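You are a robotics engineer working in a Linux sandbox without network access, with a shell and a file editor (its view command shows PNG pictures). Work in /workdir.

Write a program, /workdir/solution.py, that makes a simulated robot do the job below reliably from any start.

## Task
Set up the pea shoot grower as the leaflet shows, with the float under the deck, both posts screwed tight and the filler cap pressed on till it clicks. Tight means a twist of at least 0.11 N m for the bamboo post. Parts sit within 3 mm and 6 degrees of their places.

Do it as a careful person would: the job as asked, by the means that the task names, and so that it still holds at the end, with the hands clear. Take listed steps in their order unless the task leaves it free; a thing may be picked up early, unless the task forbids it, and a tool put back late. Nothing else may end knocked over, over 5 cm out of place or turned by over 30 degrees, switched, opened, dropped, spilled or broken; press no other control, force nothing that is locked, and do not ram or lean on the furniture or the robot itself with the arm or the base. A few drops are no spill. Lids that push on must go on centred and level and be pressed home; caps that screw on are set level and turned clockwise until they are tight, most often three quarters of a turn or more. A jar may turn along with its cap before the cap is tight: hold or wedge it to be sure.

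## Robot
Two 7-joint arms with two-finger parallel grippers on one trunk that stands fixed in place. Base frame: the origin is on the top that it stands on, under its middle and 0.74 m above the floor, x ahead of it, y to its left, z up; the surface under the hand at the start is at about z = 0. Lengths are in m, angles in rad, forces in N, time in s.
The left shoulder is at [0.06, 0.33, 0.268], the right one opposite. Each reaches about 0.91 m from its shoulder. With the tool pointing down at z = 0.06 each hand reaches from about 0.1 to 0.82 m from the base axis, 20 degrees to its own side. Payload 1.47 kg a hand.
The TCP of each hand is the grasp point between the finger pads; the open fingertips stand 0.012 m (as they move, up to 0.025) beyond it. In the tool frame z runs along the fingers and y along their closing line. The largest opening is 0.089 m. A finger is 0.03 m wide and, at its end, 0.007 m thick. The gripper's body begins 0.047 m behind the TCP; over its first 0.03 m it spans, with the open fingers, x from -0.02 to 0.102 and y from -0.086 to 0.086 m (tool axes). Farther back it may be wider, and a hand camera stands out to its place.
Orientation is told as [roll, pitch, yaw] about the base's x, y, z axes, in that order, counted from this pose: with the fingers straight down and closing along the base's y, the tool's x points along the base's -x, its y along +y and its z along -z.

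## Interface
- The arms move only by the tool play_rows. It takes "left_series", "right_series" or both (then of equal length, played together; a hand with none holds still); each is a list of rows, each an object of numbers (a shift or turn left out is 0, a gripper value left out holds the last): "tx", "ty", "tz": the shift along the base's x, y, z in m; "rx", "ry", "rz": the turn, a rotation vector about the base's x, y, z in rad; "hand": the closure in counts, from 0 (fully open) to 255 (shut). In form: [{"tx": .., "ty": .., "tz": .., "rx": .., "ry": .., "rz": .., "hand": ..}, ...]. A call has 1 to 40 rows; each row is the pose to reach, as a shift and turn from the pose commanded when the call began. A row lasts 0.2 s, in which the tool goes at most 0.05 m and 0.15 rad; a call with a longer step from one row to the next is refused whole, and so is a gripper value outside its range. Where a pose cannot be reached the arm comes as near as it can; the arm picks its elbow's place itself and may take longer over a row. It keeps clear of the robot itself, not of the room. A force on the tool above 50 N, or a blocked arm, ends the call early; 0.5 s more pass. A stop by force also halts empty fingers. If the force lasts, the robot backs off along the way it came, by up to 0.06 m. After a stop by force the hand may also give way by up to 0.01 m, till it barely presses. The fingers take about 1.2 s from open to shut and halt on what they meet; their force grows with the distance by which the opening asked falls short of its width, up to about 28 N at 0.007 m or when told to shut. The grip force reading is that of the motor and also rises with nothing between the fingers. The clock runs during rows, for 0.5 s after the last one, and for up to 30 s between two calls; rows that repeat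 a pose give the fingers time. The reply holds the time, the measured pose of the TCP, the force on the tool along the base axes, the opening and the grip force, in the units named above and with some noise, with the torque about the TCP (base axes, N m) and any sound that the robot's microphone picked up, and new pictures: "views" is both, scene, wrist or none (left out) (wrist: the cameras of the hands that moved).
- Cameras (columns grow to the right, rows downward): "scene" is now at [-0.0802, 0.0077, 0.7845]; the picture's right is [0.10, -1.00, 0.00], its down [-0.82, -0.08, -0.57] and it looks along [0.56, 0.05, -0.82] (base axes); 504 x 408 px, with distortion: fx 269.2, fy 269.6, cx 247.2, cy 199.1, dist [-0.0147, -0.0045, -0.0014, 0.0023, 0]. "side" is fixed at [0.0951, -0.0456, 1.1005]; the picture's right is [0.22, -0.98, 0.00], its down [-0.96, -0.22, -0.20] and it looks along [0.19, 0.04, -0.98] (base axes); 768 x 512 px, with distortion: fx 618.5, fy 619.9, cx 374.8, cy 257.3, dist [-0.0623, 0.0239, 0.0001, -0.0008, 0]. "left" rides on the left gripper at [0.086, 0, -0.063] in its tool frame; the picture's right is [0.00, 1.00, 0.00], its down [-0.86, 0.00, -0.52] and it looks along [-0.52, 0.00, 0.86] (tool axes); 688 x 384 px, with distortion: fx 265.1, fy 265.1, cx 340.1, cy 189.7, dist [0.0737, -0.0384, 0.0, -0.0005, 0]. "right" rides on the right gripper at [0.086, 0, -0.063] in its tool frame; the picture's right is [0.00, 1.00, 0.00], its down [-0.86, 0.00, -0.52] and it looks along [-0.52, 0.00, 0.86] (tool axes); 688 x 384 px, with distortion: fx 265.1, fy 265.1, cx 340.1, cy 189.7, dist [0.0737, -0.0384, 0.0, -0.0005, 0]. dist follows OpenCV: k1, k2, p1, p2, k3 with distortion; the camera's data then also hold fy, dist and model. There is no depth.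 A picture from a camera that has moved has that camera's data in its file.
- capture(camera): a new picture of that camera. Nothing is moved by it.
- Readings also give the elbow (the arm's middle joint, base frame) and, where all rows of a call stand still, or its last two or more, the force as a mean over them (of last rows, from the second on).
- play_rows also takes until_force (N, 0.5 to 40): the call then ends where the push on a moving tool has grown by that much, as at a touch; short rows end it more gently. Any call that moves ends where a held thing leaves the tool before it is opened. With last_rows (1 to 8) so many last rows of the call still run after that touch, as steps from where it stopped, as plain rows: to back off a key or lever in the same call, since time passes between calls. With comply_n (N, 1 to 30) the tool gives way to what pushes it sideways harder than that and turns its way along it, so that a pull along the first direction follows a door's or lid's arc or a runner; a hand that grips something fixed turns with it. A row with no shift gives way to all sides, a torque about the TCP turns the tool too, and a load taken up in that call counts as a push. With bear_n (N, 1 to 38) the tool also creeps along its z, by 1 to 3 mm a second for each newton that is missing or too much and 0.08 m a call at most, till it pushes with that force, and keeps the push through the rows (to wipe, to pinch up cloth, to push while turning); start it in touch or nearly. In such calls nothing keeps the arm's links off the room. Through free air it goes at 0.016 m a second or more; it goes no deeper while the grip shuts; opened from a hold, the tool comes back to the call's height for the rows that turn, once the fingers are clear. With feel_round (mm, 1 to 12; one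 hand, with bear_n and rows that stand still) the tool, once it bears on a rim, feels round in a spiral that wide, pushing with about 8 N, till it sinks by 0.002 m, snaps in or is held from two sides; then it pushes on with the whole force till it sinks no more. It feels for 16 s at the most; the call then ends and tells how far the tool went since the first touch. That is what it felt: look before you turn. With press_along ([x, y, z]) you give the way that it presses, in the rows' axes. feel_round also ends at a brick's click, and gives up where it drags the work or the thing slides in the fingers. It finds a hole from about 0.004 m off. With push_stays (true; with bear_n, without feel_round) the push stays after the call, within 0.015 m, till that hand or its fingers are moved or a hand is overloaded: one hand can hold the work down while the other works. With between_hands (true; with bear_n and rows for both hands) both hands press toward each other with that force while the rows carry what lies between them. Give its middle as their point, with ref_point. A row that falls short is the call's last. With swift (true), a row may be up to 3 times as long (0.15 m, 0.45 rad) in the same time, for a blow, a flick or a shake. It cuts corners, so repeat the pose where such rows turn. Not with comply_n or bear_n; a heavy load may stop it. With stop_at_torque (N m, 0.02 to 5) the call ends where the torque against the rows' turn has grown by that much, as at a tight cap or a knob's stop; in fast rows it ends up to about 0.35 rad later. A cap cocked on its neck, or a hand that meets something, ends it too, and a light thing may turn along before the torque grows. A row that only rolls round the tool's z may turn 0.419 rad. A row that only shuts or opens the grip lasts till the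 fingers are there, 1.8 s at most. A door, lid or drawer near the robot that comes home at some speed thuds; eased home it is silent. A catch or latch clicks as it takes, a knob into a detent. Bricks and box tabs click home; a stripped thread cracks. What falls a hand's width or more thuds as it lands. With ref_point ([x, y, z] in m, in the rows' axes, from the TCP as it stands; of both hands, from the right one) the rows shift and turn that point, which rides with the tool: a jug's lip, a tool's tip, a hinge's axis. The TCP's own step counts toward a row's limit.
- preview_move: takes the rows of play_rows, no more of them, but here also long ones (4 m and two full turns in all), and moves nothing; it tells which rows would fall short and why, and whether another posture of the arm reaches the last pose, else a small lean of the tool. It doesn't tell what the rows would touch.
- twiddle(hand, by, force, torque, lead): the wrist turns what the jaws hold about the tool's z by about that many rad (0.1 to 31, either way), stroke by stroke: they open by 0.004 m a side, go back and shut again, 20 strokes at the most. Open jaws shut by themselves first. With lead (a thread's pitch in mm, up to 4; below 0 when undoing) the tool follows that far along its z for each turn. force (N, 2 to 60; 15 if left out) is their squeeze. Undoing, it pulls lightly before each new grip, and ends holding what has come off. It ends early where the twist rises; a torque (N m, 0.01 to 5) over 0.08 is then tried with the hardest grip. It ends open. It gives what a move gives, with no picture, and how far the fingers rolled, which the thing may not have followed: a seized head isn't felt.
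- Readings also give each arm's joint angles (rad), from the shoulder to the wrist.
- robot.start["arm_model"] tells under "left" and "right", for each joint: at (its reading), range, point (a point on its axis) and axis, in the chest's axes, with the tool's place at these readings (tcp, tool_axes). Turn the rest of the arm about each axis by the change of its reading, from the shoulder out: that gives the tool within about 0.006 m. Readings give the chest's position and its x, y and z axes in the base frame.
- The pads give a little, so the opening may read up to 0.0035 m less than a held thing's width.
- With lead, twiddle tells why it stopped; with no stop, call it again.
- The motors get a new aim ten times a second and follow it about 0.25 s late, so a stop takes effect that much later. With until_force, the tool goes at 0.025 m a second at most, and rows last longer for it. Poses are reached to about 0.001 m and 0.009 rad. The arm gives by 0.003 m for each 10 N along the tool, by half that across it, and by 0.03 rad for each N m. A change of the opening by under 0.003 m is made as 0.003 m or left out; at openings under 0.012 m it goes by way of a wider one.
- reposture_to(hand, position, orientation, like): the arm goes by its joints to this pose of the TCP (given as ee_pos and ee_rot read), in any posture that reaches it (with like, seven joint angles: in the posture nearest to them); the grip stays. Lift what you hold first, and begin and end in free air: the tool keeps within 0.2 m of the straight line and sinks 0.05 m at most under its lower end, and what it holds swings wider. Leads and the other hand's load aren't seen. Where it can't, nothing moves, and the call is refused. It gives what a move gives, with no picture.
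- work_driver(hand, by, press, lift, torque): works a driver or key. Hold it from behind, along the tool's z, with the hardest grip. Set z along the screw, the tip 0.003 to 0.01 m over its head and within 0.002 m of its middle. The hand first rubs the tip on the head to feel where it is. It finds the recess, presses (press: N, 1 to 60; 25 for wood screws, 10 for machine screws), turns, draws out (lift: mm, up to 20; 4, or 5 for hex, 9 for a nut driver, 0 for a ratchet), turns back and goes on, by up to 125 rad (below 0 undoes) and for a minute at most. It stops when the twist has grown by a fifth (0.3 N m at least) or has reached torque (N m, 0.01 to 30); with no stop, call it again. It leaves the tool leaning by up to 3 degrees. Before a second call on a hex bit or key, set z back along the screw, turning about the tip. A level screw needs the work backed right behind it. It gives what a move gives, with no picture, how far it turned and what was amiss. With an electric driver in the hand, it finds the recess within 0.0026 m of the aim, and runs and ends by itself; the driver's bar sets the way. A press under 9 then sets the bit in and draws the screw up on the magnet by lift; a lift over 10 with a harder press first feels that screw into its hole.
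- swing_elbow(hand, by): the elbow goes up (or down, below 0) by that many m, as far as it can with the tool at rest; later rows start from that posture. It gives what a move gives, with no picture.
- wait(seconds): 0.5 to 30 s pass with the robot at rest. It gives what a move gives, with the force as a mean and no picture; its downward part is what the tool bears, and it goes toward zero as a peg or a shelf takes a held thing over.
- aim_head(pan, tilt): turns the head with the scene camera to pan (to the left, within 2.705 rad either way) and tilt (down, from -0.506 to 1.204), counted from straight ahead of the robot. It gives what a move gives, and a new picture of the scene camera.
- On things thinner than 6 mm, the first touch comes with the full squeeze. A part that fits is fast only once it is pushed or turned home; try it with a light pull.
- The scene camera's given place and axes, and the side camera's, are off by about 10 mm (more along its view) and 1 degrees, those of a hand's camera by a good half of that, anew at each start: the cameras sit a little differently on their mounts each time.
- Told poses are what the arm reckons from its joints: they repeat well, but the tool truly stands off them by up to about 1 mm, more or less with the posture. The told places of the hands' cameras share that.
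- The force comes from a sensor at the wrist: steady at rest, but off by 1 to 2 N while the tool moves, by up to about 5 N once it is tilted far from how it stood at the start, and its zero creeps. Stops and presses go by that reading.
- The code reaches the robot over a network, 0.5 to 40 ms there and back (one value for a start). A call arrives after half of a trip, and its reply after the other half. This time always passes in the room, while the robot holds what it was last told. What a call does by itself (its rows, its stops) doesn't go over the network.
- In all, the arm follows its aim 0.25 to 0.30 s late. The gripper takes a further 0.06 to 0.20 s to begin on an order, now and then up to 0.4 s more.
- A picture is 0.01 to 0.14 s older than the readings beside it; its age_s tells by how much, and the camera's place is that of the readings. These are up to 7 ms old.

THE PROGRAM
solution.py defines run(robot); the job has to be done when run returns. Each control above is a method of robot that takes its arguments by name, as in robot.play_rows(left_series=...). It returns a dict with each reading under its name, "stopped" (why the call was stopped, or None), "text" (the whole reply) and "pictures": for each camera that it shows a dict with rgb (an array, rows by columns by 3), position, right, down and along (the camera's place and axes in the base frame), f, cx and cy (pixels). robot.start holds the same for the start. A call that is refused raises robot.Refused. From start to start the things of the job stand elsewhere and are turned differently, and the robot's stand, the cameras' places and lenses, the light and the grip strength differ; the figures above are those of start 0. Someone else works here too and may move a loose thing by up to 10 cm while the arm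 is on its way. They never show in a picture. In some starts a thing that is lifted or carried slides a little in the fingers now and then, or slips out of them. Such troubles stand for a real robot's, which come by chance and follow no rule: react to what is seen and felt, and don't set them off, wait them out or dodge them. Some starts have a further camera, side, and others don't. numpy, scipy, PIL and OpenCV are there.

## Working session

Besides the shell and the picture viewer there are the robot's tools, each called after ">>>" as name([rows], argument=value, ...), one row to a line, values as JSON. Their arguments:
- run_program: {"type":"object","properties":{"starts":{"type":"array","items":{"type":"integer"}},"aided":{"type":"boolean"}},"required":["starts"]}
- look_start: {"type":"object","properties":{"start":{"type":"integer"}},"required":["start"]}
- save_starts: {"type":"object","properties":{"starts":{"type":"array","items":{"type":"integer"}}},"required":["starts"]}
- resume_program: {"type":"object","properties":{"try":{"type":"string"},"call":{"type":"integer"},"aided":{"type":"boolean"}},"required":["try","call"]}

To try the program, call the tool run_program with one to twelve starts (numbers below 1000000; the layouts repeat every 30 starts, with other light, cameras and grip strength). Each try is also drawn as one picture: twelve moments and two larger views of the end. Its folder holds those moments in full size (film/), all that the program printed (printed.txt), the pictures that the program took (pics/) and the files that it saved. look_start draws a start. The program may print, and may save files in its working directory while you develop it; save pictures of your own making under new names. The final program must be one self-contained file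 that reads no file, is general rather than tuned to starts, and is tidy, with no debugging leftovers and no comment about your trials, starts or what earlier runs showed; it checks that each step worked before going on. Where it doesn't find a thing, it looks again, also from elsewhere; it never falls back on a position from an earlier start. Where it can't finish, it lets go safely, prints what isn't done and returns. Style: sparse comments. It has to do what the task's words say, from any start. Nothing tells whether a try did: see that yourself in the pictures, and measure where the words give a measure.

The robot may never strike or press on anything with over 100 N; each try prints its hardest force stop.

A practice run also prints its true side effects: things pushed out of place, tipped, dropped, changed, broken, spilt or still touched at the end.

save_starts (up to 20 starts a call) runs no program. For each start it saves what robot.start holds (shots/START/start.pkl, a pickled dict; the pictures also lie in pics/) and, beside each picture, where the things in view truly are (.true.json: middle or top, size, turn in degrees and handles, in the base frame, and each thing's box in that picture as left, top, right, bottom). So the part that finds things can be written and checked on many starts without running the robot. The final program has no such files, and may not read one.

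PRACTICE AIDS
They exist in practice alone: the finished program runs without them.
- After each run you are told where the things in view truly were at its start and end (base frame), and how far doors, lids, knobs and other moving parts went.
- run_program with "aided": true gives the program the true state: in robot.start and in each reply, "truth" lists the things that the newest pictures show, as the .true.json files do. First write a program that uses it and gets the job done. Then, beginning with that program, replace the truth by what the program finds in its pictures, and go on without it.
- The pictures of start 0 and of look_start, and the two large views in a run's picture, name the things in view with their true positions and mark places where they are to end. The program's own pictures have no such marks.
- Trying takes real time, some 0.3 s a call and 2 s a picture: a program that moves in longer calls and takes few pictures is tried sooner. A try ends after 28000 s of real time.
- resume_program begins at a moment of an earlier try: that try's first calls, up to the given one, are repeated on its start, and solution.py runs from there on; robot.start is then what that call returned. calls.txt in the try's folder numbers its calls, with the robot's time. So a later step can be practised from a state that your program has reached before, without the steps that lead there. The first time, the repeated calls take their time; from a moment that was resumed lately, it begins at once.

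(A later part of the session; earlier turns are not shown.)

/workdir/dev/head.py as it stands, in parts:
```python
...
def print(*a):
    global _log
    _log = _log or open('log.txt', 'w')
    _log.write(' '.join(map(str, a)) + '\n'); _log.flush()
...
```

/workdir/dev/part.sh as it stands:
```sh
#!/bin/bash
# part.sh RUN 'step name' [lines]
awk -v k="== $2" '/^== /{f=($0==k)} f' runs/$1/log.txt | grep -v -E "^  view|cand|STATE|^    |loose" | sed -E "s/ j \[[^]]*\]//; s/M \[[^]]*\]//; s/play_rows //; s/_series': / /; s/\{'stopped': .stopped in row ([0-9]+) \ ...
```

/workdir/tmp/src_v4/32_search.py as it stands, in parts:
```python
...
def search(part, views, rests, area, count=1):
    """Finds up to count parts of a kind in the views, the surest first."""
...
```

```bash
cd /workdir; bash dev/part.sh 030_start128 seedling 70 | grep -E "^#|==|in hand|lowered|CHECK" | cut -c1-135; for s in 118 127; do grep -B5 "seedling: it is not in" runs/030_start$s/log.txt | sed -E 's/\{.(left|right)_series.: /{/; s/play_rows//; s/ j \[[^]]*\]//' | cut -c1-200; done; python3 - <<'E'
import glob,re
for f in sorted(glob.glob('runs/030*/log.txt')):
    part=None; out=[]
    for l in open(f):
        if l.startswith('== '): part=l[3:].strip()
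        m=re.search(r' w (\S+) (\S+) j',l)
        if m and part=='seedling' and 0.025<float(m[1])<0.036: out.append('%.1f/%.0f'%(float(m[1])*1000,float(m[2])))
    print(f[9:17],' '.join(out))
E
```

```text
== seedling
#140 t473 right 17 -> [0.1923, -0.1312, 0.1269] [0.0, -0.299, -2.1] F [0.52, -0.23, -1.0]  w 0.0502 0.0 
#141 t474 right 1 -> [0.1932, -0.1319, 0.1151] [0.0, -0.299, -2.1] F [0.2, -0.5, -0.2]  w 0.0502 0.0 
#142 t477 right 13, uf4 -> [0.1936, -0.1323, 0.0655] [-0.002, -0.298, -2.101] F [0.2, -0.6, -0.3]  w 0.0502 0.0 
#143 t478 right 2 -> [0.1935, -0.1322, 0.0656] [-0.002, -0.298, -2.093] F [0.04, -0.75, 0.21]  w 0.034 6.2 
#144 t484 right 24 -> [0.3547, 0.0444, 0.1531] [0.005, -0.304, -2.159] F [0.41, -0.38, -0.68]  w 0.034 6.0 
  in hand [ 0. -0.  0.] [ 0. -0. -0.] share 0.69
#145 t485 right 1 -> [0.3568, 0.0438, 0.1541] [-0.002, -0.296, -2.157] F [0.0, -0.4, -0.5]  w 0.034 5.9 
#146 t491 right 30 -> [0.357, 0.0435, 0.1102] [-0.002, -0.298, -2.157] F [0.2, -0.4, -0.5]  w 0.034 5.7 
  lowered to [0.0 -0.1 0.5 y -150.2 tilt 0.06,-0.07]
#147 t492 right 2 -> [0.357, 0.0435, 0.1102] [-0.009, -0.292, -2.155] F [0.21, -0.4, -0.2]  w 0.037 0.0 
#148 t494 right 2 -> [0.3571, 0.0435, 0.1102] [-0.009, -0.292, -2.155] F [0.18, -0.47, -0.13]  w 0.0439 0.0 
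#149 t496 right 8 -> [0.3569, 0.0437, 0.1868] [-0.009, -0.292, -2.155] F [0.04, -0.87, -0.41]  w 0.0439 0.0 
  CHECK flat [-0.7 1.7 0.0 y 0.0 tilt 0.00,0.00] share 0.53 colour 0.20
== seedling
#151 t500 right 18 -> [0.1928, -0.2196, 0.1258] [0.003, -0.153, -2.362] F [0.54, -0.31, -0.86]  w 0.0502 0.1 
#152 t501 right 1 -> [0.1938, -0.2194, 0.1134] [0.003, -0.155, -2.362] F [0.2, -0.5, -0.2]  w 0.0502 0.0 
#153 t504 right 12, uf4 -> [0.1939, -0.2194, 0.0665] [0.0, -0.143, -2.36] F [0.0, -0.8, -0.2]  w 0.0502 0.1 
#154 t505 right 2 -> [0.194, -0.2193, 0.0667] [0.0, -0.143, -2.36] F [-0.13, -0.74, 0.18]  w 0.0343 6.1 
#155 t510 right 21 -> [0.2909, 0.0825, 0.1543] [0.003, -0.15, -2.163] F [0.19, -0.66, -0.53]  w 0.0343 6.0 
  in hand [ 0.1 -0.   0.4] [ 0.  -0.1 -0. ] share 0.58
#156 t511 right 1 -> [0.2917, 0.0837, 0.1551] [0.004, -0.15, -2.161] F [0.1, -0.7, -0.4]  w 0.0343 6.3 
#157 t518 right 32 -> [0.2914, 0.083, 0.1087] [-0.004, -0.133, -2.161] F [0.1, -0.8, -0.2]  w 0.0343 6.3 
  lowered to [0.0 -0.6 1.0 y -135.2 tilt -0.19,0.50]
#158 t519 right 2 -> [0.2914, 0.083, 0.1087] [-0.004, -0.133, -2.161] F [0.06, -0.89, 0.0]  w 0.0373 0.0 
#159 t520 right 2 -> [0.2914, 0.083, 0.1087] [-0.004, -0.133, -2.161] F [0.02, -0.93, 0.06]  w 0.0439 0.0 
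#160 t522 right 7 -> [0.2917, 0.0825, 0.1828] [-0.004, -0.133, -2.161] F [0.04, -0.7, -0.05]  w 0.0439 0.0 
  CHECK flat [-0.3 -0.1 0.0 y 0.0 tilt 0.00,0.00] share 0.81 colour 0.30
== seedling
#162 t526 right 19 -> [0.1969, -0.3059, 0.1264] [0.0, -0.307, 3.14] F [0.27, -0.85, -0.9]  w 0.0502 0.0 
#163 t527 right 1 -> [0.198, -0.3065, 0.1146] [-0.002, -0.298, 3.14] F [-0.1, -0.5, -0.3]  w 0.0502 0.1 
#164 t530 right 13, uf4 -> [0.1982, -0.306, 0.0653] [-0.002, -0.298, 3.14] F [0.0, -0.7, -0.1]  w 0.0502 0.1 
#165 t532 right 2 -> [0.1982, -0.306, 0.0654] [-0.002, -0.298, 3.14] F [-0.12, -0.71, 0.07]  w 0.0343 6.0 
#166 t538 right 30 -> [0.2284, 0.1291, 0.1525] [0.0, -0.3, -2.161] F [0.18, -0.53, -0.9]  w 0.0343 5.8 
  in hand [0.1 0.1 0.3] [ 0.1 -0.1  0. ] share 0.59
#167 t539 right 1 -> [0.2275, 0.1284, 0.1537] [0.0, -0.3, -2.161] F [0.1, -0.6, -0.6]  w 0.0343 5.3 
#168 t547 right 30 -> [0.2272, 0.1291, 0.11] [0.0, -0.299, -2.152] F [0.1, -0.7, -0.4]  w 0.0317 16.2 
  lowered to [0.6 -0.1 0.7 y -89.7 tilt 0.18,-0.11]
#169 t548 right 2 -> [0.2272, 0.1291, 0.11] [0.0, -0.299, -2.152] F [0.06, -0.77, -0.23]  w 0.0363 0.0 
#170 t549 right 2 -> [0.2272, 0.1291, 0.1099] [0.0, -0.299, -2.152] F [0.07, -0.79, -0.23]  w 0.0436 0.2 
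#171 t551 right 8 -> [0.2275, 0.1286, 0.1864] [0.0, -0.299, -2.152] F [0.22, -0.81, -0.18]  w 0.0436 0.1 
  CHECK flat [0.1 0.5 0.0 y 0.0 tilt 0.00,0.00] share 0.38 colour 0.36
#155 t511  {13, 'until_force': 4} -> [0.2415, -0.2805, 0.0665] [-0.002, -0.152, -2.883] F [0.3, 0.0, -0.3] M [0.01, 0.05, 0.01] w 0.0505 0.0 
#156 t512  {2} -> [0.2415, -0.2805, 0.0667] [-0.002, -0.152, -2.883] F [0.35, 0.06, 0.16] M [0.01, 0.04, 0.02] w 0.034 4.6 
#157 t517  {22, 'views': 'wrist'} -> [0.3467, 0.0159, 0.1533] [-0.005, -0.148, -2.161] F [0.65, 0.38, -0.55] M [-0.01, 0.07, 0.01] w 0.0337 4.1 
  view 61 right bias [ 1.   0.7  0.4 -1.  -0.8  0.4]
  in hand [-0. -0. -0.] [-0.  0. -0.] share 0.11
seedling: it is not in the fingers as it should be
#144 t489  {13, 'until_force': 4} -> [0.196, -0.2889, 0.0659] [0.005, -0.3, 2.882] F [-0.9, 0.4, 0.0] M [-0.07, -0.15, 0.0] w 0.0501 0.1 
#145 t491  {2} -> [0.1961, -0.2889, 0.066] [0.005, -0.3, 2.882] F [-0.86, 0.29, 0.27] M [-0.05, -0.13, -0.01] w 0.0339 4.3 
#146 t495  {17, 'views': 'wrist'} -> [0.2387, -0.0687, 0.1531] [0.002, -0.3, 2.494] F [-0.54, 0.32, -0.2] M [-0.05, -0.14, -0.03] w 0.0339 4.2 
  view 58 right bias [ 0.9  0.1  0.2  1.7 -0.6 -0.2]
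  in hand [-0.  -0.1 -0.5] [-0.  0.  0.] share 0.17
seedling: it is not in the fingers as it should be
start112 34.3/6 34.3/6 34.3/6 34.3/6 33.9/6 33.9/6 33.9/6 33.9/6 34.3/6 34.3/6 34.3/5 34.3/6
start113 34.0/6 34.0/6 34.0/7 34.0/6 34.3/7 34.3/8 34.3/7 34.3/7 34.0/7 34.0/7 34.0/7 34.0/7
start114 34.3/7 34.3/7 34.3/7 34.3/6 34.3/6 34.3/6 34.3/6 34.3/7
start115 33.9/5 33.9/6 33.9/6 33.9/6 34.5/6 34.5/6 34.5/5 34.5/6 33.9/5 33.9/5 33.9/6 33.9/6
start116 34.3/6 34.3/6 34.3/5 34.3/6 34.3/6 34.3/6 34.3/5 34.3/6 34.1/6 34.1/5 34.1/5 34.1/4
start117 34.0/7 34.0/7 34.0/6 34.0/6 34.4/6 34.4/6 34.4/7 34.4/7 34.0/5 34.0/5 34.0/5 34.0/5
start118 34.3/5 34.3/5 34.3/5 34.3/5 34.0/5 33.7/4 33.7/4 33.7/4 33.7/6 33.7/6 33.7/6 33.7/6 34.0/6 34.0/6 34.0/6 34.0/6
start119 34.3/6 34.3/6 34.3/6 34.3/6 34.0/8 34.0/8 34.0/7 34.0/8 34.0/6 34.0/6 34.0/5 34.0/5
start120 34.4/8 34.0/8 34.0/8 32.8/0 34.0/6 34.0/7 34.0/6 34.0/7 34.4/6 34.4/6 34.4/6 34.4/6
start127 33.9/4 33.9/4 33.9/5 33.9/5 33.9/6 33.9/6 33.9/6 33.9/6 34.4/7 33.9/6 33.9/6 33.9/6 34.4/6 34.4/5 34.4/6 34.4/6
start128 34.0/6 34.0/6 34.0/6 34.0/6 34.3/6 34.3/6 34.3/6 34.3/6 34.3/6 34.3/6 34.3/5 31.7/16
start139 34.3/5 34.3/4 34.3/5 34.3/4 34.0/5 34.0/5 34.0/4 34.0/5 34.3/6 34.3/5 34.3/5 34.3/5
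```

```bash
cd /workdir; grep -E "cand seedling|^  view|^    seedling|seedling:" runs/030_start114/log.txt | awk '/view/{v=$2; next} {print v, $0}' | cut -c1-110 | head -48; cat tmp/tail_soft.py | head -40
```

```text
9     cand seedling [207.0 -209.8 4.0 | yaw 0.0 tilt 0.00,0.00] share 1.00 colour 0.24
9     cand seedling [425.0 35.0 4.0 | yaw 0.0 tilt 0.00,0.00] share 0.00 colour 0.23
9     cand seedling [532.5 -190.0 4.0 | yaw 0.0 tilt 0.00,0.00] share 0.00 colour 0.22
9     cand seedling [432.5 -25.0 4.0 | yaw 0.0 tilt 0.00,0.00] share 0.00 colour 0.21
9     cand seedling [327.5 -22.5 4.0 | yaw 0.0 tilt 0.00,0.00] share 0.00 colour 0.23
9     cand seedling [435.0 -5.0 4.0 | yaw 0.0 tilt 0.00,0.00] share 0.00 colour 0.21
9     cand seedling [555.0 -190.0 4.0 | yaw 0.0 tilt 0.00,0.00] share 0.00 colour 0.21
9     cand seedling [585.0 -177.5 4.0 | yaw 0.0 tilt 0.00,0.00] share 0.00 colour 0.21
9     cand seedling [520.3 -135.8 4.1 | yaw 0.0 tilt 0.00,0.00] share 0.39 colour 0.17
9     cand seedling [410.0 -25.0 4.0 | yaw 0.0 tilt 0.00,0.00] share 0.00 colour 0.21
9     cand seedling [307.5 -17.5 4.0 | yaw 0.0 tilt 0.00,0.00] share 0.00 colour 0.20
9     cand seedling [415.0 7.5 4.0 | yaw 0.0 tilt 0.00,0.00] share 0.00 colour 0.19
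9     cand seedling [493.2 -186.9 4.0 | yaw 0.0 tilt 0.00,0.00] share 0.17 colour 0.10
9     cand seedling [492.9 -186.6 4.0 | yaw 0.0 tilt 0.00,0.00] share 0.20 colour 0.10
9     cand seedling [575.0 -210.0 4.0 | yaw 0.0 tilt 0.00,0.00] share 0.00 colour 0.19
9     cand seedling [595.0 -197.5 4.0 | yaw 0.0 tilt 0.00,0.00] share 0.00 colour 0.19
9     cand seedling [491.7 -209.3 3.8 | yaw 0.0 tilt 0.00,0.00] share 0.26 colour 0.13
9     seedling [207.0 -209.8 4.0 | yaw 0.0 tilt 0.00,0.00] 
49     cand seedling [425.0 30.0 4.0 | yaw 0.0 tilt 0.00,0.00] share 0.00 colour 0.14
49     cand seedling [207.2 -210.0 3.7 | yaw 0.0 tilt 0.00,0.00] share 0.83 colour 0.25
49     cand seedling [535.0 -190.0 4.0 | yaw 0.0 tilt 0.00,0.00] share 0.00 colour 0.23
49     cand seedling [432.5 -25.0 4.0 | yaw 0.0 tilt 0.00,0.00] share 0.00 colour 0.18
49     cand seedling [307.5 -17.5 4.0 | yaw 0.0 tilt 0.00,0.00] share 0.00 colour 0.23
49     cand seedling [580.0 -177.5 4.0 | yaw 0.0 tilt 0.00,0.00] share 0.00 colour 0.22
49     cand seedling [435.0 -5.0 4.0 | yaw 0.0 tilt 0.00,0.00] share 0.00 colour 0.22
49     cand seedling [531.6 -132.4 4.1 | yaw 0.0 tilt 0.00,0.00] share 0.36 colour 0.08
49     cand seedling [557.5 -190.0 4.0 | yaw 0.0 tilt 0.00,0.00] share 0.00 colour 0.20
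49     cand seedling [332.5 -27.5 4.0 | yaw 0.0 tilt 0.00,0.00] share 0.00 colour 0.21
49     cand seedling [220.0 -0.0 4.0 | yaw 0.0 tilt 0.00,0.00] share 0.00 colour 0.17
49     cand seedling [412.5 -27.5 4.0 | yaw 0.0 tilt 0.00,0.00] share 0.00 colour 0.19
49     cand seedling [272.5 -7.5 4.0 | yaw 0.0 tilt 0.00,0.00] share 0.00 colour 0.15
49     cand seedling [493.2 -186.8 4.0 | yaw 0.0 tilt 0.00,0.00] share 0.20 colour 0.12
49     cand seedling [415.0 -0.0 4.0 | yaw 0.0 tilt 0.00,0.00] share 0.00 colour 0.19
49     cand seedling [575.0 -210.0 4.0 | yaw 0.0 tilt 0.00,0.00] share 0.00 colour 0.19
49     cand seedling [505.0 -195.0 4.0 | yaw 0.0 tilt 0.00,0.00] share 0.00 colour 0.19
49     seedling [207.2 -210.0 3.7 | yaw 0.0 tilt 0.00,0.00] 
62 seedling: it is not among the parts seen
64     cand seedling [425.0 32.5 4.0 | yaw 0.0 tilt 0.00,0.00] share 0.00 colour 0.22
64     cand seedling [532.5 -190.0 4.0 | yaw 0.0 tilt 0.00,0.00] share 0.00 colour 0.23
64     cand seedling [207.5 2.5 4.0 | yaw 0.0 tilt 0.00,0.00] share 0.00 colour 0.18
64     cand seedling [435.0 -17.5 4.0 | yaw 0.0 tilt 0.00,0.00] share 0.00 colour 0.24
64     cand seedling [582.5 -177.5 4.0 | yaw 0.0 tilt 0.00,0.00] share 0.00 colour 0.22
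64     cand seedling [555.0 -190.0 4.0 | yaw 0.0 tilt 0.00,0.00] share 0.00 colour 0.21
64     cand seedling [307.5 -17.5 4.0 | yaw 0.0 tilt 0.00,0.00] share 0.00 colour 0.20
64     cand seedling [520.1 -135.9 4.1 | yaw 0.0 tilt 0.00,0.00] share 0.39 colour 0.17
64     cand seedling [332.5 -27.5 4.0 | yaw 0.0 tilt 0.00,0.00] share 0.00 colour 0.22
64     cand seedling [415.0 -12.5 4.0 | yaw 0.0 tilt 0.00,0.00] share 0.00 colour 0.20
64     cand seedling [490.0 -187.8 4.0 | yaw 0.0 tilt 0.00,0.00] share 0.17 colour 0.18
def run(robot):
    rng=np.random.default_rng(int(abs(robot.start['right_ee_pos'][0])*1e4))
    arm=Arm(robot,'right'); arm.unwind()
    S=sorted([t for t in robot.start['truth'] if t['name']=='seedling'],key=lambda t:-t['centre'][1])
    out=open('exp.txt','w'); hold=HOLDS[SEEDLING]
    counts=list(rng.permutation([160,162,164,166]))
    def rd(r): return '%.1f/%.1f%s'%(r['right_width']*1000,r['right_gripper_force'],' LEFT' if r['stopped'] else '')
    for t,c in zip(S,counts):
        p=np.r_[t['centre'][:2],0.004]
        tool=flat(*p,np.pi)@hold.grasp(0,0.3)
        arm.move(moved(arm.pose,z=max(0.2-arm.pose[2,3],0)),moved(tool,z=0.13),moved(tool,z=0.012),opening=0.05)
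        arm.move(tool,stride=0.004)
        for k in range(20):
            arm.move(moved(tool,y=rng.uniform(-0.0012,0.0012)))
            rs=[robot.play_rows(right_series=[{'hand':int(c)},{}])]
            rs.append(robot.play_rows(right_series=[{'tz':0.01},{'tz':0.02},{'tz':0.02},{'tz':0.02}]))
            if not rs[-1]['stopped']: rs.append(robot.play_rows(right_series=[{'tz':-0.01},{'tz':-0.017},{'tz':-0.02}]))
            hit=any(x['stopped'] or x['right_gripper_force']>9 for x in rs)
            builtins.print(c,k,*map(rd,rs),'EVENT'*hit,file=out,flush=True)
            arm.read(robot.play_rows(right_series=[{'hand':112},{}]))
            if hit: break
```

```bash
cd /workdir; ls runs/*/exp.txt; cat runs/*/exp.txt | awk '{n[$1]++} /EVENT/{e[$1]++; print} END{for(k in n) print k,n[k],e[k]+0}' | head -40; cat runs/*/exp.txt | awk '$2==1' | sort | head -30; grep -h "soft=" tmp/src_v*/50_plan.py runs/024_start40/solution.py runs/016_start38/solution.py runs/015_start0/solution.py | grep -o "SEEDLING: Hold([^H]*"
```

```text
runs/025_start43/exp.txt
runs/026_start32/exp.txt
runs/026_start38/exp.txt
runs/026_start39/exp.txt
runs/026_start40/exp.txt
runs/026_start41/exp.txt
runs/026_start42/exp.txt
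runs/026_start44/exp.txt
runs/026_start45/exp.txt
runs/026_start46/exp.txt
runs/026_start65/exp.txt
runs/026_start66/exp.txt
runs/026_start68/exp.txt
near1s ask 34.82 dt 0.90 35.6/0.6 35.6/0.8 35.6/0.6 35.6/0.1 35.6/0.0 EVENT
162 10 33.7/11.2 34.8/1.5 LEFT EVENT
160 7 36.0/1.5 LEFT 34.7/3.7 34.7/3.6 EVENT
160 3 42.4/0.2 33.3/0.0 LEFT EVENT
160 17 33.9/1.4 33.1/0.2 LEFT EVENT
162 4 42.0/0.1 LEFT 32.9/0.0 32.9/0.0 EVENT
160 4 37.4/1.6 LEFT 33.9/1.4 33.9/1.3 EVENT
160 13 41.5/0.1 34.5/1.6 LEFT EVENT
164 180 0
far1s 8 0
far1 8 0
166 180 0
far2 8 0
far1m 8 0
near1d 8 0
near1 8 0
160 149 5
near2 8 0
near1s 6 1
162 136 2
far1d 8 0
160 1 34.7/2.9 34.7/3.2 34.7/3.2 
160 1 34.7/3.5 34.7/2.7 34.7/2.9 
160 1 34.7/4.5 34.7/4.5 34.7/5.0 
160 1 34.8/2.4 34.8/2.9 34.8/2.9 
160 1 34.8/2.6 34.8/2.9 34.8/3.2 
160 1 35.1/2.4 35.1/2.6 35.1/2.1 
160 1 35.1/2.8 35.1/2.5 35.1/2.5 
160 1 35.1/2.8 35.1/2.9 35.1/2.7 
160 1 35.1/3.0 35.1/3.4 35.1/3.1 
160 1 35.2/2.8 35.2/3.5 35.2/2.9 
162 1 33.9/5.6 33.9/3.3 33.9/3.2 
162 1 34.3/3.1 34.3/3.6 34.3/3.3 
162 1 34.3/4.6 34.3/4.8 34.3/4.1 
162 1 34.7/3.8 34.7/3.1 34.7/3.9 
162 1 34.7/5.0 34.7/5.1 34.7/5.2 
162 1 34.8/3.6 34.8/4.0 34.8/3.9 
162 1 34.8/3.9 34.8/4.2 34.8/3.5 
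162 1 34.8/5.0 34.8/5.0 34.8/5.4 
164 1 34.1/6.8 34.1/6.7 34.1/6.5 
164 1 34.3/5.0 34.3/4.4 34.3/4.8 
164 1 34.3/5.3 34.3/4.9 34.3/4.5 
164 1 34.3/7.5 34.3/7.2 34.3/6.8 
164 1 34.5/4.6 34.5/4.7 34.5/4.6 
164 1 34.5/5.4 34.5/4.9 34.5/5.1 
164 1 34.7/5.1 34.7/5.1 34.7/5.7 
164 1 34.8/5.0 34.3/6.7 34.3/6.9 
164 1 34.8/5.3 34.8/6.1 34.8/5.3 
166 1 33.9/7.3 33.9/7.5 33.9/7.5 
166 1 34.0/5.8 34.0/5.6 34.0/6.5 
166 1 34.0/7.1 34.0/6.9 34.3/6.5 
SEEDLING: Hold((0, 0, 40), 36, soft=31.3), DOME: 
SEEDLING: Hold((0, 0, 40), 36, soft=31.3), DOME: 
SEEDLING: Hold((0, 0, 40), 36, soft=True), DOME: 
```

```bash
cd /workdir; ls; wc -l src/*; cat src/32_search.py
```

```text
dev
pics
runs
shots
solution.py
src
start0
tmp
   94 src/10_geometry.py
   82 src/20_parts.py
  179 src/30_vision.py
   85 src/32_search.py
   60 src/35_mount.py
  152 src/40_arm.py
   87 src/50_plan.py
  458 src/60_job.py
 1197 total


def tones(rgb):
    r, g, b = np.moveaxis(np.log(rgb + 4), -1, 0)
    return np.stack([r - g, g - b, (r + g + b) / 3], -1)


def wood_tone(views):
    """The table's colour, against which the parts' colours are given."""
    table = np.mgrid[0.05:0.6:0.01, -0.65:0.65:0.01, 0:1].reshape(3, -1).T
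    seen = np.vstack([tones(v.sample(p[v.sees(p)])) for v in views for p in [v.project(table)]])
    warmth = seen[:, 0] + seen[:, 1]
    return np.median(seen[warmth >= np.percentile(warmth, 65)], 0)


def likeness(part, view):
    return (1 + (((tones(view.image) - view.wood - part.colour) / part.spread) ** 2).sum(-1) / 6).astype(np.float32) ** -3


def colour_score(part, T, views):
    means = []
    for points in (part.inner, part.outer):
        pixels = [v.project(apply(T, points)) for v in views]
        values = np.concatenate([v.sample(p, likeness(part, v))[v.sees(p)] for v, p in zip(views, pixels)])
        means.append(values.sum() / (len(values) + 5))
    return means[0] - 0.7 * means[1]


def colour_peaks(part, views, rests, area, count, cell=0.0025):
    """The poses, from rests shifted over area (x0, x1, y0, y1), at which the colours suit the part best."""
    pad = int(np.abs(part.corners).max() * 1.15 / cell) + 4
    xs, ys = (np.arange(area[i] - pad * cell, area[i + 1] + pad * cell, cell) for i in (0, 2))
    nx, ny = len(xs) - 2 * pad, len(ys) - 2 * pad
    maps, layers = [likeness(part, v) for v in views], {}

    def layer(z):
        if z not in layers:
            plane = np.stack(np.broadcast_arrays(xs[:, None], ys, z * MM), -1)
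            pixels = [v.project(plane) for v in views]
            layers[z] = sum(np.float32([v.sample(p, m), np.ones(p.shape[:2])] * v.sees(p)) for v, p, m in zip(views, pixels, maps))
        return layers[z]

    def mean(points):
        total = np.zeros((2, nx, ny), np.float32)
        for (i, j), z in zip(np.round(points[:, :2] / cell).astype(int) + pad, np.round(points[:, 2] / 0.006) * 6):
            total += layer(z)[:, i:i + nx, j:j + ny]
        return total[0] / (total[1] + 0.15 * len(points))

    scores = np.array([mean(apply(T, part.inner)) - 0.7 * mean(apply(T, part.outer)) for T in rests])
    best, peaks = scores.max(0), []
    for _ in range(count):
        i, j = np.unravel_index(np.argmax(best), best.shape)
        if best[i, j] < 0.08:
            break
        peaks.append(moved(rests[np.argmax(scores[:, i, j])], xs[i + pad], ys[j + pad]))
        best[max(i - 7, 0):i + 8, max(j - 7, 0):j + 8] = 0
    return peaks


def standing(part, z):
    return [flat(0, 0, z, yaw) for yaw in ([0] if part.round else np.arange(0, 2 * np.pi / part.ways, 0.07))]


def search(part, views, rests, area, count=1):
    """Finds up to count parts of a kind in the views, the surest first."""
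    found = []
    slant = 0.02 * (part is RAIL)
    slack = [0.008, 0.008, 0.002 * (len(views) > 1), slant, slant, 0.06 * (not part.round)]
    for peak in colour_peaks(part, views, rests, area, count + (14 if part.round else 3)):
        for T in [peak, peak @ flat(0, 0, 0, np.pi)] if part.ways == 1 else [peak]:
            T, share = best_fit(part, around(T, 0.008), views, slack, WIDE)
            for step in (0.004, 0.007):
                if 0.2 < share < 0.85:
                    T, share = best_fit(part, around(T, step), views, slack, (3, 2, 2))
            colour = colour_score(part, T, views)
            print('    cand', part.name, show(T), 'share %.2f colour %.2f' % (share, colour))  #D
            if share > 0.5 and share * colour > 0.1:
                found.append((share + colour / 2, T))
        best = []
        for score, T in sorted(found, key=lambda f: -f[0]):
            if len(best) < count and all(gap(T, other) > 0.022 for _, other in best):
                best.append((score, T))
        if sum(score > 1.05 for score, _ in best) == count and part.round:
            break
    return [T for _, T in best] if found else []
```

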